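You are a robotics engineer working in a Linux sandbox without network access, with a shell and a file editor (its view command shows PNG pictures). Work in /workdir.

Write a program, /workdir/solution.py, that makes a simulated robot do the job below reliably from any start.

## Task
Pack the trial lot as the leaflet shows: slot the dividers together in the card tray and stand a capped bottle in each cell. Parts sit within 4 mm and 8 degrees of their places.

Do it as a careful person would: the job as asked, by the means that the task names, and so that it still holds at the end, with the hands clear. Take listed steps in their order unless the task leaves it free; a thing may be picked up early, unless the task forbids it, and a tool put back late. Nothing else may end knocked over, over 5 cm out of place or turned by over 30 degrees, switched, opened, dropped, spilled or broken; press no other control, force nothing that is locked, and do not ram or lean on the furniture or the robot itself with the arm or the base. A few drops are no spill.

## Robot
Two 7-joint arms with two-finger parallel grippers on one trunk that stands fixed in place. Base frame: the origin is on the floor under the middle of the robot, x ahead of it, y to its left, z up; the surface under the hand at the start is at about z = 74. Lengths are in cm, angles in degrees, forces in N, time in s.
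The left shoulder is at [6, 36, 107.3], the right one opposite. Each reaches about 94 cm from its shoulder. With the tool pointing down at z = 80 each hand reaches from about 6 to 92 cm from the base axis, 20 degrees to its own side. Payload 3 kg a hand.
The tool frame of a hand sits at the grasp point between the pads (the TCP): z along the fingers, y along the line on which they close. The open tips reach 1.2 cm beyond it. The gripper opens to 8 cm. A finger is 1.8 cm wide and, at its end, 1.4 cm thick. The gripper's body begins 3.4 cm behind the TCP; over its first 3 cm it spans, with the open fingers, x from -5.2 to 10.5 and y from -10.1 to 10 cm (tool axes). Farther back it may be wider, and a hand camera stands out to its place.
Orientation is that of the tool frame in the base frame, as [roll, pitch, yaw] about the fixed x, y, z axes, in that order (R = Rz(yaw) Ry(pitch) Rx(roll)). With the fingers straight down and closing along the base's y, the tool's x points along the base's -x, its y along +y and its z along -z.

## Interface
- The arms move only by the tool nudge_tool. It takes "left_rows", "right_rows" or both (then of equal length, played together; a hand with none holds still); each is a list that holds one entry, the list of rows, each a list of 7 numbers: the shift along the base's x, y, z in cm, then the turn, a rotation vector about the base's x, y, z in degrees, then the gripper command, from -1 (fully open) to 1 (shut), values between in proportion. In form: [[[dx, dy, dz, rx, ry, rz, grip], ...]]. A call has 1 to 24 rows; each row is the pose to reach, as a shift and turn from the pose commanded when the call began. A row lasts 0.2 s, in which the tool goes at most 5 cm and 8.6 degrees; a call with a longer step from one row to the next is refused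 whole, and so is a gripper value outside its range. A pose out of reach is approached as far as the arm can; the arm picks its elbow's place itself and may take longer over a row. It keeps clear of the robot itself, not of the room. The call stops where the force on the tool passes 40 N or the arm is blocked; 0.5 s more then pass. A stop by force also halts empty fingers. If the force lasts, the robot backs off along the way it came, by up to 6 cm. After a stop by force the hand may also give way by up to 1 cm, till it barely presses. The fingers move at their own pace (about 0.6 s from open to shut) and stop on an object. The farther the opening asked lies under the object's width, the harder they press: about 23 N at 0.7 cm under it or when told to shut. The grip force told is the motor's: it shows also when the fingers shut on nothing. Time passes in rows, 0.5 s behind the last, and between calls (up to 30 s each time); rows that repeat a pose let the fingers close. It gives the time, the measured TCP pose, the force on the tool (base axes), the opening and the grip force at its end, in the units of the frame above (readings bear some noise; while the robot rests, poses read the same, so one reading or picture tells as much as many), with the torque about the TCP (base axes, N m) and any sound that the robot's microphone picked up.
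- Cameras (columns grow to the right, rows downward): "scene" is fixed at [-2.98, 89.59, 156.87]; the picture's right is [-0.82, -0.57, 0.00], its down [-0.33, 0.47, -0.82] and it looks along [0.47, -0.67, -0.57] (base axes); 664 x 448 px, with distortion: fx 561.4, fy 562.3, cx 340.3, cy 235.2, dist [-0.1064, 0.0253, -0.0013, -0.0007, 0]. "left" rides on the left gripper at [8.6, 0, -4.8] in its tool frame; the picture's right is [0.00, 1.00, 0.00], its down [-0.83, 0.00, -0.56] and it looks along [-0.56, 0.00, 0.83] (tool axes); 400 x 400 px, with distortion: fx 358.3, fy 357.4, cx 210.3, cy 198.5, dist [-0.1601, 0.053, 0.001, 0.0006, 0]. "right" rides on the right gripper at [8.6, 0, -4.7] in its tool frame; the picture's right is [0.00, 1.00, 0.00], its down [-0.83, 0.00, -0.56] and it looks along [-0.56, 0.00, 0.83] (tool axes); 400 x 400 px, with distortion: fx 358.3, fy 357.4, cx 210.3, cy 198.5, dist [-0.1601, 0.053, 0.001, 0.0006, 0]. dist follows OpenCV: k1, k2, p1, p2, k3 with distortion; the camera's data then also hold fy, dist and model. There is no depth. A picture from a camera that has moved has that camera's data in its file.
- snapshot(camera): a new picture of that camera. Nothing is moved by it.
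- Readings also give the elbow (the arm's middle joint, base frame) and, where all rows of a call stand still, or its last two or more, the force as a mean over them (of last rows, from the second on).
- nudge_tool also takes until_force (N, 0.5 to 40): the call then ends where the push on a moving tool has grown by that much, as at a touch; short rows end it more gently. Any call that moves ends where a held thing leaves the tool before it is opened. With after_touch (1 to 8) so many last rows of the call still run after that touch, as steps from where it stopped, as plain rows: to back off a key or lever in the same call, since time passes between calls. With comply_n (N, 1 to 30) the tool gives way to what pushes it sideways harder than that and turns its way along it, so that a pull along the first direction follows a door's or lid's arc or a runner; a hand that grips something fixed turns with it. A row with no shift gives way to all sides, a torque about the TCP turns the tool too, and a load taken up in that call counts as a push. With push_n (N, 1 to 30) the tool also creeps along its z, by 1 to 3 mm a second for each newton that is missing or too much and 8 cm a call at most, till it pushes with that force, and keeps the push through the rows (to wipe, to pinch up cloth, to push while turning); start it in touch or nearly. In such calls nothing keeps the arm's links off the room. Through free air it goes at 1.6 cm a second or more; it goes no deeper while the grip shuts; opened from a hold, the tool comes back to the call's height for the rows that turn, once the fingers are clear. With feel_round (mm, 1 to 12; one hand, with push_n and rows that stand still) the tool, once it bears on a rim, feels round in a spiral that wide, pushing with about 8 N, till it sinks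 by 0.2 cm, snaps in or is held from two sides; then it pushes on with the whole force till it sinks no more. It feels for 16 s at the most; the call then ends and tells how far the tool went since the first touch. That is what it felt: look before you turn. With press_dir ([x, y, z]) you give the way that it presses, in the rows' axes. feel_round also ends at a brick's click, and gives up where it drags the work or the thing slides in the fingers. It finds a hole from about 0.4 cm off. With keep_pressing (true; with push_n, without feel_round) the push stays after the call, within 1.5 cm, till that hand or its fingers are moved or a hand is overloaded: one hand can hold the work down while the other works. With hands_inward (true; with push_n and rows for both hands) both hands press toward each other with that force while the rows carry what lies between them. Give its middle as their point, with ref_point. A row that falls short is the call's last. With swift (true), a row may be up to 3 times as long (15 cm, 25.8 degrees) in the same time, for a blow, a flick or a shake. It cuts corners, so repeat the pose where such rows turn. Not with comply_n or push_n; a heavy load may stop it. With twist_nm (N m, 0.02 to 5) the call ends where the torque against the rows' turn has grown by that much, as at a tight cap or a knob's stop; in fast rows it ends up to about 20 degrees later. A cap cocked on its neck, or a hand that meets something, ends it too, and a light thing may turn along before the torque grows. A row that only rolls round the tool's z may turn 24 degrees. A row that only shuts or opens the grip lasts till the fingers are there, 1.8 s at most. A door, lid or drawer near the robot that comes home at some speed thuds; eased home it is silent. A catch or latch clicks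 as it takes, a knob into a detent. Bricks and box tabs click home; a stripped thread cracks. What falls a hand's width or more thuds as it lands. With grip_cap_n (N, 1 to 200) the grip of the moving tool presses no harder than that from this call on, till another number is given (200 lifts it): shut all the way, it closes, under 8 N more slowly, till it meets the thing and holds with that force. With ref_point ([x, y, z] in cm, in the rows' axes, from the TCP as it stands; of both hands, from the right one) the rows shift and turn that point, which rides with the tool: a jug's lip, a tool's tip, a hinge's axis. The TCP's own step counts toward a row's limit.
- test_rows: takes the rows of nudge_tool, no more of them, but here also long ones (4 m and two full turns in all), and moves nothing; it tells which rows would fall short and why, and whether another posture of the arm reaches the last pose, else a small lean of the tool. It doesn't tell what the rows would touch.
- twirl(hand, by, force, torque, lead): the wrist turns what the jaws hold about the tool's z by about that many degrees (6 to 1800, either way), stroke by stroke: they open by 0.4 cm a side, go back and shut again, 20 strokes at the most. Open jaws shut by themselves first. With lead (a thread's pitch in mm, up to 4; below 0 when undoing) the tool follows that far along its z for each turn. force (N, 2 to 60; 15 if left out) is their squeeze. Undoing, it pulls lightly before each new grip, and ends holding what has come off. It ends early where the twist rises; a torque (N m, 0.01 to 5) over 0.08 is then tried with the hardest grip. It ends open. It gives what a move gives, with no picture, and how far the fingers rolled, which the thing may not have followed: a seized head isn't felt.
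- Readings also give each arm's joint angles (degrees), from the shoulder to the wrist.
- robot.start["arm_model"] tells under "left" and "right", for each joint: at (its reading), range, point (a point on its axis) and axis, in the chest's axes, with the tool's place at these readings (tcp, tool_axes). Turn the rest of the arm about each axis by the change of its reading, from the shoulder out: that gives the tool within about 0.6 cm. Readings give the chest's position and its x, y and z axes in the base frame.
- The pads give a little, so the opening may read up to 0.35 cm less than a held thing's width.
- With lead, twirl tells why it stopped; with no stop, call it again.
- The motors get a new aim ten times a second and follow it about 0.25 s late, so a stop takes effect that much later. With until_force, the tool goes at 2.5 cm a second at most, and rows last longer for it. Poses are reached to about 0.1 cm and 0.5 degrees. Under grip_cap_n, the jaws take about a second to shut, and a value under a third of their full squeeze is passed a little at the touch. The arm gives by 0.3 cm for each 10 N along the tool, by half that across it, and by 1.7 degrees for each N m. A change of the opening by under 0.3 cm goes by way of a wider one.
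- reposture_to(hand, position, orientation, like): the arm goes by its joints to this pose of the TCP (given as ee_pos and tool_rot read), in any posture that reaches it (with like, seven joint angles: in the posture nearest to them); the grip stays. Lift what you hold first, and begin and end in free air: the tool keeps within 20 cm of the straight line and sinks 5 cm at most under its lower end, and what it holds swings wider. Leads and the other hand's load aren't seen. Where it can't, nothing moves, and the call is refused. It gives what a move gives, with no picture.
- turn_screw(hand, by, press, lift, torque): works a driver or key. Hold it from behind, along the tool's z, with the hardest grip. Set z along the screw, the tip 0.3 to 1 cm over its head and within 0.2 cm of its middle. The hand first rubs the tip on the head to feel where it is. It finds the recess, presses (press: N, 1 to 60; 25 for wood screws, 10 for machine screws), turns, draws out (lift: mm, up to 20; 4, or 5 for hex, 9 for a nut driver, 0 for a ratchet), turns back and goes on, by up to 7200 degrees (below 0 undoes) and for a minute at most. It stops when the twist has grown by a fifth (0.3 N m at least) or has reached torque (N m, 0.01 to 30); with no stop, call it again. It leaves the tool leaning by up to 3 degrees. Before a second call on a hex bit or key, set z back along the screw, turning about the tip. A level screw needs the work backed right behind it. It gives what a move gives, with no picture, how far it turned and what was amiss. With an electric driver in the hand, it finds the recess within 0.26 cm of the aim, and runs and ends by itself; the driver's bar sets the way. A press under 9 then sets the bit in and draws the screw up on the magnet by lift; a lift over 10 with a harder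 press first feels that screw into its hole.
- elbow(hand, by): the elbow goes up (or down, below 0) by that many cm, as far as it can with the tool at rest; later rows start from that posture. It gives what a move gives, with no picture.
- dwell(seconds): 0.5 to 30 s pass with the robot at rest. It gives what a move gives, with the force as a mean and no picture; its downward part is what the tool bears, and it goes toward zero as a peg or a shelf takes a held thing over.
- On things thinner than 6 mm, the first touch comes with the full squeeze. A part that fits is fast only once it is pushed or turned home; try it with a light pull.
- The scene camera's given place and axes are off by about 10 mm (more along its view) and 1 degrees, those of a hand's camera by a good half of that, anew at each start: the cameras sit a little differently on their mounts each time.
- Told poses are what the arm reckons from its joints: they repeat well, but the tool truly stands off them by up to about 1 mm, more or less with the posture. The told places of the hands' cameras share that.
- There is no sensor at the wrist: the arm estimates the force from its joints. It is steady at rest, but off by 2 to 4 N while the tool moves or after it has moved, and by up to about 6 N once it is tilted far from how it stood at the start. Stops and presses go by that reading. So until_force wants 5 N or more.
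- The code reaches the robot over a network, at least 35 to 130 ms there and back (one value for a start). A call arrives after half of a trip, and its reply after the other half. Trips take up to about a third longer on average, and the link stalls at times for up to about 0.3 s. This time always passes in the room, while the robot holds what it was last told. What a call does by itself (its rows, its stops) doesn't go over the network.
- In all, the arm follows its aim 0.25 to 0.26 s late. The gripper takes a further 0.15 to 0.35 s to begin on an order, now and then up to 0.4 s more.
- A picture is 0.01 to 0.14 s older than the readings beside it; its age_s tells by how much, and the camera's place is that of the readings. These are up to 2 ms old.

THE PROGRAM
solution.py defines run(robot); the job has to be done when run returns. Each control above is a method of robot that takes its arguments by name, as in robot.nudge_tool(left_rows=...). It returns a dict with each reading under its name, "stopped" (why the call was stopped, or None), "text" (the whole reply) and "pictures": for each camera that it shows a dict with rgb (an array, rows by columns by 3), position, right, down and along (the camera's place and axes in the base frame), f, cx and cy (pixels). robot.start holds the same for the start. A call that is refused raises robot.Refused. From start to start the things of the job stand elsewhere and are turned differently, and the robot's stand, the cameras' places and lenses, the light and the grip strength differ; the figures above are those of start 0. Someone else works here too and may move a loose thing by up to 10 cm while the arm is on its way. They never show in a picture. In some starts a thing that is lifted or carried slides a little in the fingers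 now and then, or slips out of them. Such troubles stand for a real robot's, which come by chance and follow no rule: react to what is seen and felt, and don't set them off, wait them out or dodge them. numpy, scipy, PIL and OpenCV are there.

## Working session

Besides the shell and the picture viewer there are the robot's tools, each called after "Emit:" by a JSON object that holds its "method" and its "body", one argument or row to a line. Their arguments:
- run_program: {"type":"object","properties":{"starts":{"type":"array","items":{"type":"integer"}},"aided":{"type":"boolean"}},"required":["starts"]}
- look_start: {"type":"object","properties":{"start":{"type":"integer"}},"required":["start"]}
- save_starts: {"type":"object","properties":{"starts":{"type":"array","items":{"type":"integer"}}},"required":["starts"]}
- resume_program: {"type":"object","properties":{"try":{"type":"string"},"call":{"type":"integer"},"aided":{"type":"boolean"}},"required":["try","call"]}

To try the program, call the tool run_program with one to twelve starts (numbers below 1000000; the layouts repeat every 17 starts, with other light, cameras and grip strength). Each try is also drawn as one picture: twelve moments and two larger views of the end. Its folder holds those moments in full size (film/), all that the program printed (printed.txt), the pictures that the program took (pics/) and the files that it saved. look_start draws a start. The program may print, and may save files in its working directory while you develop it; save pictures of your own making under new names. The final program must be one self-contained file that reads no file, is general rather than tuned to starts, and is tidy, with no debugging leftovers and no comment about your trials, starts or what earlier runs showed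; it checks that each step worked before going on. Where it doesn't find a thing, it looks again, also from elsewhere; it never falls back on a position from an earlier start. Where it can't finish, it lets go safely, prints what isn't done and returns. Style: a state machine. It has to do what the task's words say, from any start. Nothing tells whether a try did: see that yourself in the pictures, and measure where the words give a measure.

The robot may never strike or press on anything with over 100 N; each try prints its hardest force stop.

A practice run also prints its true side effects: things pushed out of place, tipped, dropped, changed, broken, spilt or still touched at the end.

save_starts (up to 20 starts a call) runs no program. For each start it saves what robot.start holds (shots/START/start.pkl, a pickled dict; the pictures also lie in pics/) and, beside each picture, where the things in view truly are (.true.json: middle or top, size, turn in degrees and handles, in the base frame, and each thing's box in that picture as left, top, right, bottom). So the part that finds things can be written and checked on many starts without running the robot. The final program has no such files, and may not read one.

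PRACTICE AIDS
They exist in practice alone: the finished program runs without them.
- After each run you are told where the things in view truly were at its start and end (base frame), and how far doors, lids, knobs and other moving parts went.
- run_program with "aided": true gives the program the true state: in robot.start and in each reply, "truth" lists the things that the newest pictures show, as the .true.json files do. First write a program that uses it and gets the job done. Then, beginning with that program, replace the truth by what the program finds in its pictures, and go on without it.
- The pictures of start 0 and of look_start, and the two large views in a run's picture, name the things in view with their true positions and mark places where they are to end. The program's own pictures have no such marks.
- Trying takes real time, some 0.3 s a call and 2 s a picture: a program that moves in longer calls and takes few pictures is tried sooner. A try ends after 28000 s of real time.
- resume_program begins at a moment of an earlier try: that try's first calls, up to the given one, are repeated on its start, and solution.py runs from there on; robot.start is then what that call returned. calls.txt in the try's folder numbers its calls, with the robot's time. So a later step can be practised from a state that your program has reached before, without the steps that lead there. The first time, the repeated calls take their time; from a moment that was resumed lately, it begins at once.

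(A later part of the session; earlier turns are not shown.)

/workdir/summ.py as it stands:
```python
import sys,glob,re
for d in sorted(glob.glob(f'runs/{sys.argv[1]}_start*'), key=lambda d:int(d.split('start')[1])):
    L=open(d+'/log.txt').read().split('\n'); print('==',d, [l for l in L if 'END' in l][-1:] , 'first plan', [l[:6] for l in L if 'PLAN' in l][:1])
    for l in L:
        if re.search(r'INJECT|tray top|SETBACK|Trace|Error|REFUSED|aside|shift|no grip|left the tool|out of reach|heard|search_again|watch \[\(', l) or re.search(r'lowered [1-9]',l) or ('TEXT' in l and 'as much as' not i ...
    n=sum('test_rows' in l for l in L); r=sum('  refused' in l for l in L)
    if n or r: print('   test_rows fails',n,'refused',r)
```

Emit:
{"method": "run_program", "body": {
  "starts": [0,1,5,6,7,8,9,12,14,16],
  "aided": true
}}

```text
start 0: the program ran to its end; ended at 965 s after 616 calls; force stops 0; side effects: none; picture: runs/015_start0/film.png
truly, at the start (base frame, cm): card tray middle [55.8, -2.1, 77.4], turned -76.0 degrees; short divider middle [54.3, 34.0, 77.7], turned -125.0 degrees; short divider middle [57.2, 32.0, 77.7], turned -125.0 degrees; short divider middle [60.2, 29.9, 77.7], turned -125.0 degrees; long divider middle [63.1, 27.8, 77.7], turned -125.0 degrees; long divider middle [66.1, 25.7, 77.7], turned -125.0 degrees; capped bottle middle [68.7, -28.7, 78.4], turned -97.0 degrees; capped bottle middle [49.2, -25.3, 78.4], turned -100.0 degrees; capped bottle middle [50.8, -42.1, 78.4], turned -82.0 degrees; capped bottle middle [58.8, -54.7, 78.4], turned 163.0 degrees; capped bottle middle [61.6, -37.2, 78.4], turned 2.0 degrees; capped bottle middle [69.5, -51.9, 78.4], turned 97.0 degrees; capped bottle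 middle [73.9, -14.4, 78.6], turned 38.0 degrees; capped bottle middle [86.3, -50.4, 78.4], turned 153.0 degrees; capped bottle middle [75.5, -32.3, 78.4], turned -9.0 degrees; capped bottle middle [83.5, -35.9, 78.4], turned -80.0 degrees
truly, at the end (base frame, cm): card tray middle [55.8, -2.0, 77.4], turned -76.0 degrees; short divider middle [54.5, 3.0, 77.5], turned -165.0 degrees; short divider middle [55.8, -2.0, 77.5], turned -166.0 degrees; short divider middle [57.1, -7.2, 77.5], turned -165.0 degrees; long divider middle [53.2, -2.7, 77.5], turned -76.0 degrees; long divider middle [58.3, -1.4, 77.5], turned -76.0 degrees; capped bottle middle [58.9, 7.0, 79.0], turned -75.0 degrees; capped bottle middle [48.8, 4.3, 79.0], turned -76.0 degrees; capped bottle middle [50.1, -0.9, 79.0], turned -37.0 degrees; capped bottle middle [51.5, -5.9, 79.0], turned -152.0 degrees; capped bottle middle [52.6, -11.0, 79.0], turned 47.0 degrees; capped bottle middle [57.8, -9.6, 79.0], turned 141.0 degrees; capped bottle middle [53.9, 5.5, 79.0], turned 75.0 degrees; capped bottle middle [55.1, 0.6, 79.0], turned -35.0 degrees; capped bottle middle [61.6, -3.3, 79.0], turned 36.0 degrees; capped bottle middle [60.2, 1.9, 79.0], turned -58.0 degrees
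The five dividers and twelve bottles are in the tray.

start 1: the program ran to its end; ended at 1144 s after 714 calls; force stops 0; side effects: none; picture: runs/015_start1/film.png
truly, at the start (base frame, cm): card tray middle [62.9, 11.4, 77.4], turned -90.0 degrees; short divider middle [50.8, 37.6, 77.7], turned -80.0 degrees; short divider middle [54.4, 38.3, 77.7], turned -80.0 degrees; short divider middle [57.9, 38.9, 77.7], turned -80.0 degrees; long divider middle [61.5, 39.5, 77.7], turned -80.0 degrees; long divider middle [65.0, 40.1, 77.7], turned -80.0 degrees; capped bottle middle [48.5, 18.2, 78.5], turned -148.0 degrees; capped bottle middle [61.7, -12.3, 78.4], turned -23.0 degrees; capped bottle middle [51.3, -35.1, 78.4], turned 139.0 degrees; capped bottle middle [47.5, -3.9, 78.4], turned 158.0 degrees; capped bottle middle [85.7, -23.8, 78.4], turned -116.0 degrees; capped bottle middle [65.2, -25.8, 78.4], turned -66.0 degrees; capped bottle middle [68.4, -37.4, 78.4], turned -100.0 degrees; capped bottle middle [53.2, -15.5, 78.4], turned -84.0 degrees; capped bottle middle [73.1, -23.3, 78.4], turned 35.0 degrees; capped bottle middle [80.5, 4.7, 78.4], turned -84.0 degrees
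truly, at the end (base frame, cm): card tray middle [62.9, 11.3, 77.4], turned -90.0 degrees; short divider middle [62.9, 6.1, 77.5], turned -180.0 degrees; short divider middle [62.9, 11.4, 77.5], turned 0.0 degrees; short divider middle [62.9, 16.6, 77.5], turned 0.0 degrees; long divider middle [60.3, 11.3, 77.5], turned -90.0 degrees; long divider middle [65.6, 11.3, 77.5], turned -90.0 degrees; capped bottle middle [57.8, 19.1, 79.0], turned -149.0 degrees; capped bottle middle [63.0, 3.6, 79.0], turned -23.0 degrees; capped bottle middle [57.8, 8.8, 79.0], turned 162.0 degrees; capped bottle middle [68.3, 19.1, 79.0], turned -179.0 degrees; capped bottle middle [68.2, 13.9, 79.0], turned 12.0 degrees; capped bottle middle [57.7, 3.5, 79.0], turned 146.0 degrees; capped bottle middle [63.1, 8.9, 79.0], turned -81.0 degrees; capped bottle middle [57.8, 14.1, 79.0], turned -64.0 degrees; capped bottle middle [63.1, 14.0, 79.0], turned 35.0 degrees; capped bottle middle [63.1, 19.1, 79.0], turned -84.0 degrees
The five dividers and twelve bottles are in the tray.

start 5: the program ran to its end; ended at 1782 s after 1202 calls; force stops 1, the hardest at 53 N; side effects: lot bottle1 on the floor; picture: runs/015_start5/film.png
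truly, at the start (base frame, cm): card tray middle [58.9, 5.7, 77.4], turned -95.0 degrees; short divider middle [61.1, 32.9, 77.7], turned -61.0 degrees; short divider middle [64.3, 34.6, 77.7], turned -61.0 degrees; short divider middle [67.4, 36.4, 77.7], turned -61.0 degrees; long divider middle [70.6, 38.2, 77.7], turned -61.0 degrees; long divider middle [73.7, 39.9, 77.7], turned -61.0 degrees; capped bottle middle [48.9, -36.8, 78.4], turned -27.0 degrees; capped bottle middle [49.7, -16.7, 78.4], turned 157.0 degrees; capped bottle middle [42.1, -8.5, 78.4], turned 75.0 degrees; capped bottle middle [40.7, 1.3, 78.4], turned -104.0 degrees; capped bottle middle [66.6, -28.3, 78.4], turned 52.0 degrees; capped bottle middle [57.6, -33.9, 78.4], turned -9.0 degrees; capped bottle middle [73.7, 5.5, 78.5], turned -34.0 degrees; capped bottle middle [48.7, -46.7, 78.4], turned 163.0 degrees; capped bottle middle [86.4, -30.3, 78.4], turned 41.0 degrees; capped bottle middle [44.3, -25.2, 78.4], turned 37.0 degrees
truly, at the end (base frame, cm): card tray middle [58.6, 6.1, 77.4], turned -94.0 degrees; short divider middle [59.0, 11.4, 77.5], turned -5.0 degrees; short divider middle [58.3, 0.9, 77.5], turned -4.0 degrees; short divider middle [58.6, 6.1, 77.5], turned 176.0 degrees; long divider middle [56.0, 6.3, 77.5], turned -94.0 degrees; long divider middle [61.3, 5.9, 77.5], turned -94.0 degrees; capped bottle middle [59.0, 8.7, 79.0], turned -7.0 degrees; capped bottle middle [53.7, 9.1, 79.0], turned 54.0 degrees; capped bottle middle [54.0, 14.4, 79.0], turned -104.0 degrees; capped bottle middle [63.4, -1.9, 79.0], turned 53.0 degrees; capped bottle middle [58.1, -1.6, 79.0], turned 13.0 degrees; capped bottle middle [59.3, 14.1, 79.0], turned -33.0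 degrees; capped bottle middle [58.5, 3.6, 79.0], turned -174.0 degrees; capped bottle middle [64.1, 8.3, 79.0], turned 64.0 degrees; capped bottle middle [53.3, 4.0, 79.0], turned 43.0 degrees; capped bottle middle [63.7, 3.3, 79.0], turned 77.0 degrees
Not done, as no part for the next seat was found within reach. Still to be packed: bottle.

start 6: the program ran to its end; ended at 1113 s after 693 calls; force stops 0; side effects: none; picture: runs/015_start6/film.png
truly, at the start (base frame, cm): card tray middle [47.8, 17.7, 77.4], turned 172.0 degrees; short divider middle [53.9, 42.4, 77.7], turned -86.0 degrees; short divider middle [57.4, 42.7, 77.7], turned -86.0 degrees; short divider middle [61.0, 43.0, 77.7], turned -86.0 degrees; long divider middle [64.6, 43.2, 77.7], turned -86.0 degrees; long divider middle [68.2, 43.5, 77.7], turned -86.0 degrees; capped bottle middle [40.7, -32.1, 78.4], turned 20.0 degrees; capped bottle middle [36.6, 0.9, 78.4], turned -50.0 degrees; capped bottle middle [49.4, -35.5, 78.4], turned 62.0 degrees; capped bottle middle [45.9, -11.8, 78.4], turned 68.0 degrees; capped bottle middle [47.3, -22.0, 78.4], turned 179.0 degrees; capped bottle middle [40.6, -23.7, 78.4], turned 78.0 degrees; capped bottle middle [57.8, -37.9, 78.4], turned 58.0 degrees; capped bottle middle [56.2, -24.8, 78.4], turned -81.0 degrees; capped bottle middle [62.5, -14.1, 78.4], turned -26.0 degrees; capped bottle middle [72.3, 6.5, 78.4], turned -144.0 degrees
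truly, at the end (base frame, cm): card tray middle [48.4, 17.5, 77.4], turned 172.0 degrees; short divider middle [43.3, 18.2, 77.5], turned -98.0 degrees; short divider middle [48.5, 17.5, 77.5], turned -98.0 degrees; short divider middle [53.7, 16.8, 77.5], turned -97.0 degrees; long divider middle [48.8, 20.1, 77.5], turned -8.0 degrees; long divider middle [48.1, 14.9, 77.5], turned 172.0 degrees; capped bottle middle [40.1, 13.4, 79.0], turned 21.0 degrees; capped bottle middle [56.3, 16.4, 79.0], turned -50.0 degrees; capped bottle middle [50.4, 12.1, 79.0], turned 61.0 degrees; capped bottle middle [41.5, 23.8, 79.0], turned 69.0 degrees; capped bottle middle [46.0, 17.9, 79.0], turned 180.0 degrees; capped bottle middle [40.8, 18.5, 79.0], turned 78.0 degrees; capped bottle middle [46.8, 23.1, 79.0], turned 81.0 degrees; capped bottle middle [51.2, 17.2, 79.0], turned -81.0 degrees; capped bottle middle [55.6, 11.2, 79.0], turned 25.0 degrees; capped bottle middle [45.3, 12.6, 79.0], turned -157.0 degrees
The five dividers and twelve bottles are in the tray.

start 7: the program ran to its end; ended at 1157 s after 738 calls; force stops 0; side effects: none; picture: runs/015_start7/film.png
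truly, at the start (base frame, cm): card tray middle [57.0, 3.4, 77.4], turned 91.0 degrees; short divider middle [44.2, 25.1, 77.7], turned -65.0 degrees; short divider middle [47.5, 26.6, 77.7], turned -65.0 degrees; short divider middle [50.7, 28.1, 77.7], turned -65.0 degrees; long divider middle [54.0, 29.6, 77.7], turned -65.0 degrees; long divider middle [57.3, 31.1, 77.7], turned -65.0 degrees; capped bottle middle [38.0, 6.9, 78.4], turned -28.0 degrees; capped bottle middle [50.0, -31.2, 78.4], turned -99.0 degrees; capped bottle middle [41.2, -23.0, 78.4], turned -96.0 degrees; capped bottle middle [41.6, -6.8, 78.6], turned 180.0 degrees; capped bottle middle [56.0, -19.4, 78.4], turned 176.0 degrees; capped bottle middle [61.4, -39.1, 78.4], turned 114.0 degrees; capped bottle middle [48.0, -21.1, 78.4], turned -97.0 degrees; capped bottle middle [40.0, -35.8, 78.4], turned 39.0 degrees; capped bottle middle [70.2, -20.4, 78.4], turned -94.0 degrees; capped bottle middle [46.0, -47.1, 78.4], turned -55.0 degrees
truly, at the end (base frame, cm): card tray middle [57.3, 3.3, 77.4], turned 91.0 degrees; short divider middle [57.4, -1.9, 77.5], turned -179.0 degrees; short divider middle [57.3, 3.3, 77.5], turned 1.0 degrees; short divider middle [57.2, 8.5, 77.5], turned 1.0 degrees; long divider middle [54.7, 3.2, 77.5], turned -89.0 degrees; long divider middle [59.9, 3.3, 77.5], turned -89.0 degrees; capped bottle middle [57.5, -4.6, 79.0], turned -27.0 degrees; capped bottle middle [57.5, 0.8, 79.0], turned -77.0 degrees; capped bottle middle [52.1, 11.1, 79.0], turned -96.0 degrees; capped bottle middle [57.3, 11.1, 79.0], turned -157.0 degrees; capped bottle middle [62.5, 6.1, 79.0], turned 176.0 degrees; capped bottle middle [62.7, -4.4, 79.0], turned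 135.0 degrees; capped bottle middle [57.3, 5.9, 79.0], turned -97.0 degrees; capped bottle middle [52.1, 5.9, 79.0], turned 62.0 degrees; capped bottle middle [62.4, 11.3, 79.0], turned -93.0 degrees; capped bottle middle [62.6, 0.9, 79.0], turned -10.0 degrees
The five dividers and twelve bottles are in the tray.

start 8: the program ran to its end; ended at 1363 s after 891 calls; force stops 0; side effects: none; picture: runs/015_start8/film.png
truly, at the start (base frame, cm): card tray middle [60.8, 9.5, 77.4], turned -113.0 degrees; short divider middle [51.5, 33.8, 77.7], turned -57.0 degrees; short divider middle [54.5, 35.8, 77.7], turned -57.0 degrees; long divider middle [57.5, 37.7, 77.7], turned -57.0 degrees; long divider middle [60.5, 39.7, 77.7], turned -57.0 degrees; capped bottle middle [40.2, 11.8, 78.4], turned -82.0 degrees; capped bottle middle [45.3, -30.4, 78.4], turned 151.0 degrees; capped bottle middle [61.9, -28.1, 78.4], turned -88.0 degrees; capped bottle middle [48.9, -16.4, 78.4], turned 33.0 degrees; capped bottle middle [59.7, -20.2, 78.4], turned 155.0 degrees; capped bottle middle [51.9, -40.9, 78.4], turned 61.0 degrees; capped bottle middle [56.7, -10.1, 78.6], turned 176.0 degrees; capped bottle middle [42.4, -44.8, 78.4], turned 6.0 degrees; capped bottle middle [70.7, -39.4, 78.4], turned -23.0 degrees; capped bottle middle [76.9, -13.3, 78.4], turned 31.0 degrees; capped bottle middle [69.3, -28.2, 78.4], turned 0.0 degrees
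truly, at the end (base frame, cm): card tray middle [60.7, 8.8, 77.4], turned -113.0 degrees; short divider middle [58.7, 4.0, 77.5], turned -23.0 degrees; short divider middle [60.7, 8.8, 77.5], turned -23.0 degrees; short divider middle [62.8, 13.7, 77.5], turned -24.0 degrees; long divider middle [58.4, 9.9, 77.5], turned -113.0 degrees; long divider middle [63.2, 7.8, 77.5], turned 67.0 degrees; capped bottle middle [63.9, 16.0, 79.0], turned -81.0 degrees; capped bottle middle [55.1, 8.4, 79.0], turned 151.0 degrees; capped bottle middle [59.9, 6.5, 79.0], turned -88.0 degrees; capped bottle middle [58.9, 18.2, 79.0], turned 97.0 degrees; capped bottle middle [52.9, 3.6, 79.0], turned 146.0 degrees; capped bottle middle [57.8, 1.7, 79.0], turned 35.0 degrees; capped bottle middle [68.6, 13.8, 79.0], turned 177.0 degrees; capped bottle middle [57.0, 13.3, 79.0], turned 7.0 degrees; capped bottle middle [62.4, -0.4, 79.0], turned -19.0 degrees; capped bottle middle [66.6, 9.1, 79.0], turned 33.0 degrees
The five dividers and twelve bottles are in the tray.

start 9: the program ran to its end; ended at 996 s after 654 calls; force stops 0; side effects: none; picture: runs/015_start9/film.png
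truly, at the start (base frame, cm): card tray middle [57.1, 11.6, 77.4], turned 89.0 degrees; short divider middle [58.4, 43.9, 77.7], turned -94.0 degrees; short divider middle [62.0, 43.6, 77.7], turned -94.0 degrees; short divider middle [65.6, 43.4, 77.7], turned -94.0 degrees; long divider middle [69.2, 43.2, 77.7], turned -94.0 degrees; long divider middle [72.8, 42.9, 77.7], turned -94.0 degrees; capped bottle middle [42.1, -9.1, 78.4], turned 128.0 degrees; capped bottle middle [43.4, 10.2, 78.5], turned 12.0 degrees; capped bottle middle [50.8, -34.8, 78.4], turned -1.0 degrees; capped bottle middle [81.1, -26.6, 78.4], turned 155.0 degrees; capped bottle middle [71.5, -21.1, 78.4], turned 26.0 degrees; capped bottle middle [42.3, -17.2, 78.4], turned -165.0 degrees; capped bottle middle [75.6, 19.0, 78.4], turned -162.0 degrees; capped bottle middle [51.0, -16.8, 78.4], turned 35.0 degrees; capped bottle middle [67.3, -33.7, 78.4], turned 85.0 degrees; capped bottle middle [78.6, -7.9, 78.4], turned -46.0 degrees
truly, at the end (base frame, cm): card tray middle [57.6, 11.4, 77.4], turned 90.0 degrees; short divider middle [57.7, 16.7, 77.5], turned 0.0 degrees; short divider middle [57.7, 11.5, 77.5], turned 180.0 degrees; short divider middle [57.7, 6.2, 77.5], turned 0.0 degrees; long divider middle [55.0, 11.5, 77.5], turned -91.0 degrees; long divider middle [60.3, 11.4, 77.5], turned -90.0 degrees; capped bottle middle [52.6, 14.2, 79.0], turned 128.0 degrees; capped bottle middle [52.4, 19.2, 79.0], turned 12.0 degrees; capped bottle middle [57.8, 8.9, 79.0], turned 21.0 degrees; capped bottle middle [63.0, 14.1, 79.0], turned 155.0 degrees; capped bottle middle [62.9, 8.9, 79.0], turned 27.0 degrees; capped bottle middle [52.4, 3.7, 79.0], turned 57.0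 degrees; capped bottle middle [63.0, 19.1, 79.0], turned -161.0 degrees; capped bottle middle [57.7, 14.2, 79.0], turned 35.0 degrees; capped bottle middle [62.9, 3.6, 79.0], turned 107.0 degrees; capped bottle middle [57.8, 19.2, 79.0], turned -34.0 degrees
The five dividers and twelve bottles are in the tray.

start 12: the program ran to its end; ended at 1063 s after 673 calls; force stops 0; side effects: none; picture: runs/015_start12/film.png
truly, at the start (base frame, cm): card tray middle [60.2, 6.9, 77.4], turned -177.0 degrees; short divider middle [57.5, 32.8, 77.7], turned -74.0 degrees; short divider middle [61.0, 33.8, 77.7], turned -74.0 degrees; short divider middle [64.5, 34.8, 77.7], turned -74.0 degrees; long divider middle [67.9, 35.7, 77.7], turned -74.0 degrees; long divider middle [71.4, 36.7, 77.7], turned -74.0 degrees; capped bottle middle [49.1, -15.7, 78.4], turned 103.0 degrees; capped bottle middle [53.5, -41.4, 78.4], turned -160.0 degrees; capped bottle middle [42.7, -45.7, 78.4], turned 47.0 degrees; capped bottle middle [58.2, -15.9, 78.4], turned -14.0 degrees; capped bottle middle [67.6, -23.7, 78.4], turned -5.0 degrees; capped bottle middle [51.4, -27.6, 78.4], turned 20.0 degrees; capped bottle middle [86.1, -18.5, 78.4], turned -116.0 degrees; capped bottle middle [61.9, -38.3, 78.4], turned 15.0 degrees; capped bottle middle [40.1, -23.0, 78.4], turned -34.0 degrees; capped bottle middle [76.3, -27.5, 78.4], turned -32.0 degrees
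truly, at the end (base frame, cm): card tray middle [60.4, 6.8, 77.4], turned -177.0 degrees; short divider middle [60.4, 6.8, 77.5], turned -88.0 degrees; short divider middle [55.2, 6.5, 77.5], turned -88.0 degrees; short divider middle [65.6, 7.1, 77.5], turned -88.0 degrees; long divider middle [60.3, 9.4, 77.5], turned 3.0 degrees; long divider middle [60.5, 4.2, 77.5], turned 3.0 degrees; capped bottle middle [68.3, 7.2, 79.0], turned 125.0 degrees; capped bottle middle [57.6, 11.9, 79.0], turned -136.0 degrees; capped bottle middle [52.5, 11.7, 79.0], turned 92.0 degrees; capped bottle middle [57.9, 6.8, 79.0], turned -14.0 degrees; capped bottle middle [68.6, 2.0, 79.0], turned -33.0 degrees; capped bottle middle [58.2, 1.5, 79.0], turned 14.0 degrees; capped bottle middle [62.9, 12.3, 79.0], turned -94.0 degrees; capped bottle middle [63.3, 1.9, 79.0], turned 37.0 degrees; capped bottle middle [52.8, 1.2, 79.0], turned -38.0 degrees; capped bottle middle [63.0, 7.0, 79.0], turned -10.0 degrees
The five dividers and twelve bottles are in the tray.

start 14: the program ran to its end; ended at 1082 s after 714 calls; force stops 0; side effects: none; picture: runs/015_start14/film.png
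truly, at the start (base frame, cm): card tray middle [58.9, -2.7, 77.4], turned -97.0 degrees; short divider middle [45.4, 25.2, 77.7], turned -54.0 degrees; short divider middle [48.4, 27.3, 77.7], turned -54.0 degrees; short divider middle [51.3, 29.4, 77.7], turned -54.0 degrees; long divider middle [54.2, 31.4, 77.7], turned -54.0 degrees; long divider middle [57.1, 33.5, 77.7], turned -54.0 degrees; capped bottle middle [40.2, -11.0, 78.4], turned -148.0 degrees; capped bottle middle [62.2, -26.8, 78.4], turned 64.0 degrees; capped bottle middle [45.0, -36.1, 78.4], turned 127.0 degrees; capped bottle middle [73.2, -54.3, 78.4], turned 73.0 degrees; capped bottle middle [45.8, -53.7, 78.4], turned 122.0 degrees; capped bottle middle [56.6, -37.4, 78.4], turned -179.0 degrees; capped bottle middle [75.9, -0.7, 78.4], turned 67.0 degrees; capped bottle middle [43.3, -19.6, 78.4], turned -29.0 degrees; capped bottle middle [53.8, -28.7, 78.4], turned 75.0 degrees; capped bottle middle [76.2, -8.7, 78.4], turned -169.0 degrees
truly, at the end (base frame, cm): card tray middle [59.1, -3.1, 77.4], turned -98.0 degrees; short divider middle [58.5, -8.2, 77.5], turned -7.0 degrees; short divider middle [59.2, -3.0, 77.5], turned -7.0 degrees; short divider middle [59.8, 2.2, 77.5], turned -7.0 degrees; long divider middle [56.6, -2.7, 77.5], turned -98.0 degrees; long divider middle [61.8, -3.4, 77.5], turned -98.0 degrees; capped bottle middle [54.4, 0.3, 79.0], turned -148.0 degrees; capped bottle middle [63.3, -11.5, 79.0], turned 64.0 degrees; capped bottle middle [52.9, -10.1, 79.0], turned 127.0 degrees; capped bottle middle [55.1, 5.4, 79.0], turned 71.0 degrees; capped bottle middle [59.6, -0.3, 79.0], turned 151.0 degrees; capped bottle middle [58.1, -10.8, 79.0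], turned -156.0 degrees; capped bottle middle [60.3, 4.6, 79.0], turned 45.0 degrees; capped bottle middle [53.7, -4.9, 79.0], turned -28.0 degrees; capped bottle middle [58.9, -5.6, 79.0], turned 75.0 degrees; capped bottle middle [65.4, 4.1, 79.0], turned -102.0 degrees
The five dividers and twelve bottles are in the tray.

start 16: the program ran to its end; ended at 1097 s after 698 calls; force stops 0; side effects: none; picture: runs/015_start16/film.png
truly, at the start (base frame, cm): card tray middle [59.4, 10.9, 77.4], turned -13.0 degrees; short divider middle [49.2, 38.3, 77.7], turned -75.0 degrees; short divider middle [52.7, 39.2, 77.7], turned -75.0 degrees; short divider middle [56.2, 40.2, 77.7], turned -75.0 degrees; long divider middle [59.7, 41.1, 77.7], turned -75.0 degrees; long divider middle [63.1, 42.0, 77.7], turned -75.0 degrees; capped bottle middle [43.8, -25.4, 78.4], turned 120.0 degrees; capped bottle middle [58.8, -28.4, 78.4], turned -130.0 degrees; capped bottle middle [70.3, -34.1, 78.4], turned -15.0 degrees; capped bottle middle [39.0, 7.0, 78.4], turned 38.0 degrees; capped bottle middle [42.8, -40.1, 78.4], turned 144.0 degrees; capped bottle middle [67.4, -15.6, 78.4], turned -154.0 degrees; capped bottle middle [56.2, -9.6, 78.6], turned 162.0 degrees; capped bottle middle [43.4, -16.5, 78.4], turned 134.0 degrees; capped bottle middle [78.0, -31.2, 78.4], turned -78.0 degrees; capped bottle middle [57.8, -19.7, 78.4], turned -26.0 degrees
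truly, at the end (base frame, cm): card tray middle [59.7, 10.8, 77.4], turned -14.0 degrees; short divider middle [54.6, 12.1, 77.5], turned -104.0 degrees; short divider middle [59.8, 10.8, 77.5], turned -104.0 degrees; short divider middle [64.9, 9.6, 77.5], turned -104.0 degrees; long divider middle [59.1, 8.3, 77.5], turned -14.0 degrees; long divider middle [60.4, 13.4, 77.5], turned 166.0 degrees; capped bottle middle [50.9, 7.7, 79.0], turned 119.0 degrees; capped bottle middle [58.6, 16.6, 79.0], turned -130.0 degrees; capped bottle middle [57.3, 11.6, 79.0], turned -15.0 degrees; capped bottle middle [68.7, 14.0, 79.0], turned 38.0 degrees; capped bottle middle [53.4, 17.9, 79.0], turned 145.0 degrees; capped bottle middle [62.5, 10.2, 79.0], turned -154.0 degrees; capped bottle middle [66.2, 3.8, 79.0], turned 162.0 degrees; capped bottle middle [61.2, 5.2, 79.0], turned -79.0 degrees; capped bottle middle [63.7, 15.4, 79.0], turned -77.0 degrees; capped bottle middle [55.9, 6.4, 79.0], turned 34.0 degrees
The five dividers and twelve bottles are in the tray.
```

```bash
cd /workdir && python3 summ.py 015 | grep -v 'watch \[' | cut -c1-170 | awk '/^==/{n=0} {n++; if(n<26) print}'
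```

```text
== runs/015_start0 [' 964.6 END real 1682 cpu 52 setbacks 4 trouble None'] first plan [' 119.8']
    237.7 INJECT offset (-0.8, 0, 0)
    244.9   lowered 4.16 [ 0.07 -0.03  4.01  0.07  0.1  -0.4 ]
    247.2 SETBACK put_back a part does not go into its place
    256.9   lowered 3.67 [ 0.01 -0.03  3.52 -0.05  0.    0.1 ]
    396.1 INJECT tray [-4.6 -1.1  0. ] -11
    413.0 SETBACK put_back the tray is not where it was seen
    510.4 INJECT drop [-2.9 -5.5  0. ] [-0.  0.  0.]
    510.4 SETBACK find_lost parts keep slipping from the fingers
    538.4   tray top [([61.1, -4.4, 87.9], 0, '<err [ 0.02 -0.16  0.06] tilt 0>')]
    549.8 PLAN 8 left bottle aside-stand [0.  0.  3.7] [61.1, -4.3, 91.6, -53.1, -0.3, -0.4] [70.8, 12.8, 82.1, -45.0, -0.0, 0.0]
    638.0 INJECT drop [ 5.  -3.2  0. ] [-0.  0.  0.]
    638.0 SETBACK find_lost parts keep slipping from the fingers
    666.4   tray top [([52.7, -2.1, 82.5], 86, '<err [ 0.03 -0.12 -0.22] tilt 90>')]
    678.5 PLAN 9 left bottle aside-stand [0.  0.  3.7] [51.3, -5.5, 82.8, -113.4, 47.7, 0.0] [65.8, -27.2, 82.1, -67.5, -38.0, 0.0]
== runs/015_start1 ['1143.7 END real 1948 cpu 49 setbacks 6 trouble None'] first plan [' 128.2']
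    277.8 INJECT offset (0, 0.7, 0)
    287.8   lowered 2.98 [ 0.12 -0.05  2.82  0.26 -0.3  -0.2 ]
    290.5 SETBACK put_back a part does not go into its place
    407.1 INJECT drop [-4.7 -4.5  0. ] [-0.5  0.9  0. ]
    407.1 SETBACK find_lost parts keep slipping from the fingers
    445.4   tray top [([65.7, 5.7, 82.0], 88, '<err [ 0.07  0.03 -0.67] tilt 90>')]
    445.4 PLAN 6 left bottle aside-stand [0.  0.  3.7] [62.0, 6.2, 82.1, -186.9, 43.3, 0.0] [77.9, 31.3, 82.1, -90.0, -45.0, 0.0]
    654.8 SETBACK find_moved a part is not where it was seen
    723.3 INJECT drop [-4.8  0.7  0. ] [-0.  0.  0.]
    723.3 SETBACK find_lost parts keep slipping from the fingers
    760.5   tray top []
    760.5 STATE search_again
    849.4 INJECT tray [-4.  -1.4  0. ] -7
    868.8     TEXT left [ 48.2  18.1  90.8 -30.   -2.8   1.8] [-1.3, -0.4, 1.5] 2.99 ['stopped in row 8 (left hand): the held thing left the tool; the commanded pose is n
    868.8 SETBACK find_lost parts keep slipping from the fingers
    983.0 PLAN 16 right bottle aside-lay [-0.6  0.  -2.8] [46.3, -10.0, 76.9, 53.6, -0.8, 0.0] [55.1, -13.6, 76.9, 0.0, -0.0, 0.0]
   1011.4 PLAN 16 right bottle aside-stand [0.  0.  3.7] [61.6, -13.5, 76.4, 0.0, 35.0, 0.0] [57.9, -13.6, 82.1, 45.0, -55.0, 0.0]
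   1032.4     TEXT right [ 57.8 -13.7  91.6  45.  -54.9  -0.1] [-0.3, -1.0, 1.1] 3.95 ['right hand out of reach, approached as far as the arm can: row 2 (row 2: joint 6 a
   1032.4 Traceback (most recent call last):
       hand.move(shifted(place, 8.0 * UP), step=2.0)
   1032.4 SETBACK back_off the arm keeps being blocked
   1067.1 PLAN 16 right bottle aside-stand [0.  0.  3.7] [61.8, -14.2, 76.5, -1.4, 34.6, 0.0] [57.9, -13.6, 82.1, 22.5, -55.0, 0.0]
   test_rows fails 0 refused 2
== runs/015_start5 ['1781.5 END real 2875 cpu 81 setbacks 10 trouble no part for the next seat was found within reach'] first plan [' 126.9']
    243.0 INJECT offset (-0.8, 0, 0)
    252.8   lowered 4.18 [ 0.1  -0.    4.03  0.11 -0.1   0.  ]
    255.2 SETBACK put_back a part does not go into its place
    311.9   lowered 3.9 [ 0.07 -0.02  3.75 -0.14 -0.2   0.2 ]
    314.3 SETBACK put_back a part does not go into its place
    373.0   lowered 3.95 [ 0.02  0.04  3.8   0.39 -0.2   0.19]
    375.4 SETBACK put_back a part does not go into its place
    390.5   lowered 1.05 [ 0.06  0.03  0.9  -0.02 -0.1   0.19]
    439.1 INJECT tray [-2.9  5.8  0. ] 11
    458.7 SETBACK put_back the tray is not where it was seen
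    607.9 INJECT drop [4.8 5.8 0. ] [-0.5  0.9  0. ]
    607.9 SETBACK find_lost parts keep slipping from the fingers
    645.6   tray top [([65.1, -21.8, 85.0], 0, '<err [-1.52  6.5   6.56] tilt 0>'), ([43.5, -6.1, 84.9], 0, '<err [1.39 2.37 6.54] tilt 0>'), ([50.6, -13.5, 85.0], 0, '<e
    656.9 PLAN 7 right bottle aside-stand [0.  0.  3.7] [48.6, 9.3, 83.7, 176.1, 18.1, 0.0] [73.4, -8.8, 82.1, 67.5, -45.0, 0.0]
    942.2 INJECT drop [ 4.8 -1.2  0. ] [0.7 0.7 0. ]
    942.2 SETBACK find_lost parts keep slipping from the fingers
    979.5   tray top []
    979.5 STATE search_again
   1041.4   tray top []
   1071.5   lowered 5.35 [ 0.04  0.01  5.2   0.12 -0.46 -0.2 ]
   1080.4   lowered 5.34 [-0.02  0.02  5.19  0.2  -0.42 -0.1 ]
   1089.5   lowered 5.32 [ 0.02  0.08  5.17  0.14 -0.45 -0.2 ]
   1098.1   lowered 5.4 [-0.02  0.06  5.25  0.05 -0.48  0.3 ]
   1106.8   lowered 5.35 [ 0.03  0.07  5.2  -0.39 -0.48  0.2 ]
== runs/015_start6 ['1113.0 END real 1928 cpu 57 setbacks 5 trouble None'] first plan [' 128.7']
    186.7 INJECT offset (0.8, 0, 0)
    197.7   lowered 3.16 [ 0.07 -0.05  3.01  0.02 -0.1  -0.1 ]
    200.3 SETBACK put_back a part does not go into its place
    296.1 INJECT tray [-0.8 -7.2  0. ] 11
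    314.2 SETBACK put_back the tray is not where it was seen
    570.2 INJECT drop [ 2.3 -5.8  0. ] [-0.  0.  0.]
    570.2 SETBACK find_lost parts keep slipping from the fingers
    601.1   tray top []
    601.1 STATE search_again
    663.9   tray top [([47.1, 23.8, 87.8], 1, '<err [-0.01  0.06  0.04] tilt 0>')]
    663.9 PLAN 9 left bottle aside-stand [0.  0.  3.7] [47.1, 23.7, 91.5, -30.4, 0.0, 0.5] [53.4, -2.4, 82.1, -45.0, -0.0, 0.0]
    740.2 SETBACK find_moved a part is not where it was seen
    777.2 INJECT drop [7.1 3.6 0. ] [-0.7  0.7  0. ]
    777.2 SETBACK find_lost parts keep slipping from the fingers
    817.5   tray top [([38.0, 12.8, 82.4], 64, '<err [-0.08 -0.03 -0.33] tilt 66>')]
    817.5 PLAN 10 left bottle aside-stand [0.  0.  3.7] [34.8, 12.0, 84.0, -166.3, 19.1, 0.0] [63.4, -12.4, 82.1, -112.5, -45.0, 0.0]
== runs/015_start7 ['1156.9 END real 1982 cpu 61 setbacks 5 trouble None'] first plan [' 176.3']
    311.9 INJECT offset (0, 0.7, 0)
    321.6   lowered 3.06 [ 0.14 -0.04  2.91 -0.23  0.1   0.1 ]
    324.1 SETBACK put_back a part does not go into its place
    462.5     TEXT right [64.7 -9.7 93.5 37.4  0.2 -0.2] [-1.4, -0.8, 1.1] 2.99 ['heard: thud', 'stopped in row 9 (right hand): the held thing left the tool; the commande
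    462.5 SETBACK find_lost parts keep slipping from the fingers
    524.8 INJECT tray [-6.   0.1  0. ] 11
    544.0 SETBACK put_back the tray is not where it was seen
    719.6 INJECT drop [5.7 3.5 0. ] [0.3 1.  0. ]
    719.6 SETBACK find_lost parts keep slipping from the fingers
    756.6   tray top []
    756.6 STATE search_again
    905.6 PLAN 15 left bottle aside-stand [-0.4  0.   3.9] [38.9, 11.3, 76.7, -22.3, 24.3, 0.0] [51.9, -21.7, 82.3, -22.5, -65.0, 0.0]
    960.2 INJECT drop [-7.2 -2.5  0. ] [0.4 0.9 0. ]
    960.2 SETBACK find_lost parts keep slipping from the fingers
    995.9 PLAN 15 right bottle aside-stand [0.4 0.  3.8] [59.6, -17.6, 76.6, 98.2, -18.8, -12.0] [52.6, -21.7, 82.2, 0.0, 72.0, 0.0]
   1055.9 PLAN 16 right bottle aside-lay [-0.6  0.  -2.8] [69.9, -23.0, 76.9, -37.5, 1.5, 12.0] [54.5, -21.8, 76.9, -0.0, -0.0, 0.0]
   1084.7 PLAN 16 right bottle aside-stand [0.  0.  3.7] [61.0, -21.7, 76.4, 0.0, 35.0, 0.0] [57.3, -21.8, 82.1, 22.5, -55.0, 0.0]
   test_rows fails 0 refused 1
== runs/015_start8 ['1363.1 END real 2316 cpu 70 setbacks 8 trouble None'] first plan [' 123.8']
    123.8 INJECT stand [-1.2 -8.6  0. ] 3
    134.1 SETBACK find_moved a part is not where it was seen
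    157.8 INJECT offset (0.8, 0, 0)
    167.2   lowered 3.08 [ 0.02 -0.06  2.93 -0.01 -0.1   0.1 ]
    169.8 SETBACK put_back a part does not go into its place
    382.1 STATE search_again
    445.8 SETBACK find_moved a part is not where it was seen
    572.1 INJECT drop [ 7.1 -2.4  0. ] [0. 0. 0.]
    572.1 SETBACK find_lost parts keep slipping from the fingers
    611.8   tray top [([42.3, 11.9, 84.9], 0, '<err [2.08 0.11 6.55] tilt 0>')]
    611.8 STATE search_again
    678.1   tray top []
    714.5   lowered 5.83 [ 0.01 -0.    5.68 -0.27  0.03  0.1 ]
    723.0   lowered 5.83 [ 0.02 -0.02  5.68 -0.21 -0.17 -0.2 ]
    731.4   lowered 5.82 [-0.03 -0.08  5.67  0.37 -0.17 -0.2 ]
    739.8   lowered 5.82 [ 0.02  0.05  5.67 -0.21 -0.07 -0.2 ]
    748.1   lowered 5.88 [ 0.01  0.01  5.73 -0.28 -0.07 -0.2 ]
    756.6   lowered 5.72 [ 0.01 -0.07  5.57 -0.29  0.03 -0.3 ]
    758.4 SETBACK put_back a part does not go into its place
    793.9   tray top [([51.4, -11.3, 85.0], 0, '<err [0.51 3.3  6.58] tilt 0>'), ([42.2, 11.9, 84.9], 0, '<err [2.05 0.11 6.55] tilt 0>')]
    824.4 INJECT tray [-0.9  8.1  0. ] 0
    848.5 SETBACK put_back the tray is not where it was seen
    963.0 INJECT drop [6.7 0.1 0. ] [0. 0. 0.]
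    963.0 SETBACK find_lost parts keep slipping from the fingers
== runs/015_start9 [' 995.9 END real 1721 cpu 47 setbacks 4 trouble None'] first plan [' 121.5']
    218.9 INJECT stand [-6.7  4.   0. ] 17
    224.1 SETBACK find_moved a part is not where it was seen
    247.8 INJECT offset (0, -0.7, 0)
    257.0   lowered 2.96 [ 0.08 -0.02  2.81 -0.02 -0.1  -0.1 ]
    259.6 SETBACK put_back a part does not go into its place
    400.4 INJECT drop [-9.4  2.4  0. ] [-0.9  0.4  0. ]
    400.4 SETBACK find_lost parts keep slipping from the fingers
    437.0   tray top [([51.2, -12.8, 85.0], 0, '<err [0.2  4.05 6.59] tilt 0>'), ([43.5, -6.0, 85.0], 0, '<err [1.41 3.09 6.56] tilt 0>'), ([57.5, 5.1, 82.4], 61, '<err [
    446.0 PLAN 6 right bottle aside-stand [0.  0.  3.7] [57.5, 8.3, 84.2, 89.4, 22.9, 0.0] [72.5, 1.5, 82.1, 67.5, -38.0, 0.0]
    774.1 INJECT drop [-9.6 -1.8  0. ] [0.7 0.7 0. ]
    774.1 SETBACK find_lost parts keep slipping from the fingers
    808.9   tray top []
    808.9 STATE search_again
    893.6 PLAN 16 right bottle aside-lay [-0.6  0.  -2.8] [75.5, -36.6, 77.1, 27.2, 0.6, 0.0] [54.8, -13.5, 76.9, 0.0, -0.0, 0.0]
    922.7 PLAN 16 right bottle aside-stand [0.  0.  3.7] [61.3, -13.6, 76.4, 0.0, 35.0, 0.0] [57.6, -13.5, 82.1, 45.0, -55.0, 0.0]
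   test_rows fails 0 refused 1
== runs/015_start12 ['1063.2 END real 1806 cpu 51 setbacks 7 trouble None'] first plan [' 125.9']
    196.9 INJECT tray [-1.4  5.7  0. ] 6
    214.9 SETBACK put_back the tray is not where it was seen
    288.2 INJECT offset (0, -0.7, 0)
    297.9   lowered 3.01 [ 0.04 -0.08  2.86 -0.02  0.   -0.1 ]
    300.5 SETBACK put_back a part does not go into its place
    360.4 INJECT stand [-0.9 -8.5  0. ] -11
    364.6 SETBACK find_moved a part is not where it was seen
    474.0 SETBACK find_moved a part is not where it was seen
    540.5 INJECT drop [-8.7  1.6  0. ] [0.4 0.9 0. ]
    540.5 SETBACK find_lost parts keep slipping from the fingers
    578.2   tray top [([57.8, -12.8, 85.0], 1, '<err [-0.38  3.12  6.57] tilt 0>'), ([53.3, -16.0, 85.0], 0, '<err [0.23 3.72 6.57] tilt 0>'), ([50.6, -12.6, 85.0], 0, '<
    578.2 PLAN 8 left bottle aside-stand [0.  0.  3.7] [59.3, 5.5, 82.3, -33.3, 31.1, 12.0] [45.3, -28.3, 82.1, -22.5, -55.0, 0.0]
    603.7     TEXT left [ 45.2 -28.3  90.  -22.4 -55.1  -0.1] [1.8, 0.0, 0.1] 3.0 ['heard: thud']
    603.7 SETBACK find_lost parts keep slipping from the fingers
    604.5     TEXT left [ 45.3 -28.3  90.2 -22.3 -55.2  -0.2] [0.3, -0.6, 0.3] 3.0 ['stopped in row 1 (left hand): the held thing left the tool; the commanded pose is now
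    720.5 INJECT drop [5.7 0.6 0. ] [-0.  1.  0.]
    720.5 SETBACK find_lost parts keep slipping from the fingers
    757.3   tray top [([57.8, -12.7, 85.0], 0, '<err [-0.37  3.17  6.57] tilt 0>'), ([61.8, 1.6, 82.2], 67, '<err [ 0.   -0.1  -0.19] tilt 68>')]
    766.4 PLAN 10 right bottle aside-stand [0.  0.  3.7] [58.4, 1.5, 83.6, 182.2, 22.2, 0.0] [65.3, -8.2, 82.1, 135.0, -45.0, 0.0]
    986.2 PLAN 16 right bottle aside-stand [0.  0.  3.7] [51.3, -33.8, 76.2, -39.2, 45.6, 0.0] [55.4, -18.2, 82.1, 22.5, -45.0, 0.0]
== runs/015_start14 ['1081.7 END real 1898 cpu 63 setbacks 5 trouble None'] first plan [' 181.0']
    199.2 INJECT offset (0.8, 0, 0)
    209.9   lowered 3.12 [ 0.06 -0.07  2.97  0.08  0.   -0.1 ]
    212.7 SETBACK put_back a part does not go into its place
    492.5 INJECT drop [-0.2  2.5  0. ] [-0.3  1.   0. ]
    492.5 SETBACK find_lost parts keep slipping from the fingers
    522.3   tray top [([44.7, -17.6, 85.0], 0, '<err [1.39 2.01 6.56] tilt 1>'), ([54.4, -25.7, 85.0], 0, '<err [0.58 3.   6.57] tilt 0>'), ([60.3, -6.5, 82.3], 69, '<err
    522.3 PLAN 7 right bottle aside-stand [0.  0.  3.7] [63.6, -7.3, 83.6, -4.7, 22.7, 22.4] [69.2, 16.9, 82.1, -22.5, -45.0, 0.0]
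    673.6 INJECT drop [ 4.9 -6.   0. ] [0. 0. 0.]
    673.6 SETBACK find_lost parts keep slipping from the fingers
    702.8   tray top [([67.1, 1.7, 85.2], 3, '<err [ 0.92  0.47 -2.63] tilt 0>'), ([44.7, -17.6, 85.0], 0, '<err [1.42 1.97 6.57] tilt 1>'), ([66.3, 1.1, 87.8], 0, '<err 
    702.8 PLAN 10 right bottle aside-stand [0.  0.  3.7] [66.3, 1.1, 91.5, 37.4, -0.2, -0.1] [74.2, -33.1, 82.1, 22.5, -0.0, 0.0]
    737.7 PLAN 10 right bottle aside-stand [0.  0.  3.7] [67.3, 1.8, 88.9, 59.8, 2.9, 1.5] [59.2, 16.9, 82.1, 67.5, -0.0, 0.0]
    744.0 SETBACK find_moved a part is not where it was seen
    764.8 STATE search_again
    900.8 INJECT tray [-0.3 -4.4  0. ] -5
    923.1 SETBACK put_back the tray is not where it was seen
== runs/015_start16 ['1097.2 END real 1896 cpu 48 setbacks 6 trouble None'] first plan [' 123.9']
    146.9 INJECT offset (0.8, 0, 0)
    159.9   lowered 3.09 [ 0.02  0.    2.94  0.11 -0.1   0.1 ]
    162.5 SETBACK put_back a part does not go into its place
    289.8 INJECT stand [-6.4 -1.5  0. ] 4
    294.3 SETBACK find_moved a part is not where it was seen
    574.4 INJECT drop [-3.  -2.9  0. ] [0.2 1.  0. ]
    574.4 SETBACK find_lost parts keep slipping from the fingers
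    610.9   tray top [([63.2, 9.9, 85.0], 1, '<err [ 0.32 -0.15 -2.76] tilt 0>'), ([62.8, 10.0, 87.9], 1, '<err [-0.07 -0.04  0.14] tilt 0>')]
    618.6 PLAN 11 right bottle aside-stand [0.  0.  3.7] [62.8, 10.0, 91.6, 53.7, -0.2, -0.6] [69.7, -14.2, 82.1, 45.0, -0.0, 0.0]
    657.7 PLAN 11 left bottle aside-stand [0.  0.  3.7] [63.2, 9.9, 88.7, -58.8, -0.3, -0.7] [44.7, -4.2, 82.1, -67.5, -0.0, 0.0]
    663.4 SETBACK find_moved a part is not where it was seen
    684.2 STATE search_again
    790.3 INJECT drop [ 7.2 -2.9  0. ] [0.3 1.  0. ]
    790.3 SETBACK find_lost parts keep slipping from the fingers
    827.0   tray top [([50.7, 13.1, 82.3], 68, '<err [-0.15 -0.19 -0.2 ] tilt 69>')]
    827.0 PLAN 12 left bottle aside-stand [0.  0.  3.7] [47.3, 13.9, 83.7, -192.5, 23.3, 0.0] [59.7, -29.2, 82.1, -67.5, -45.0, 0.0]
    941.9 INJECT tray [-4.3  0.1  0. ] -1
    965.2 SETBACK put_back the tray is not where it was seen
```

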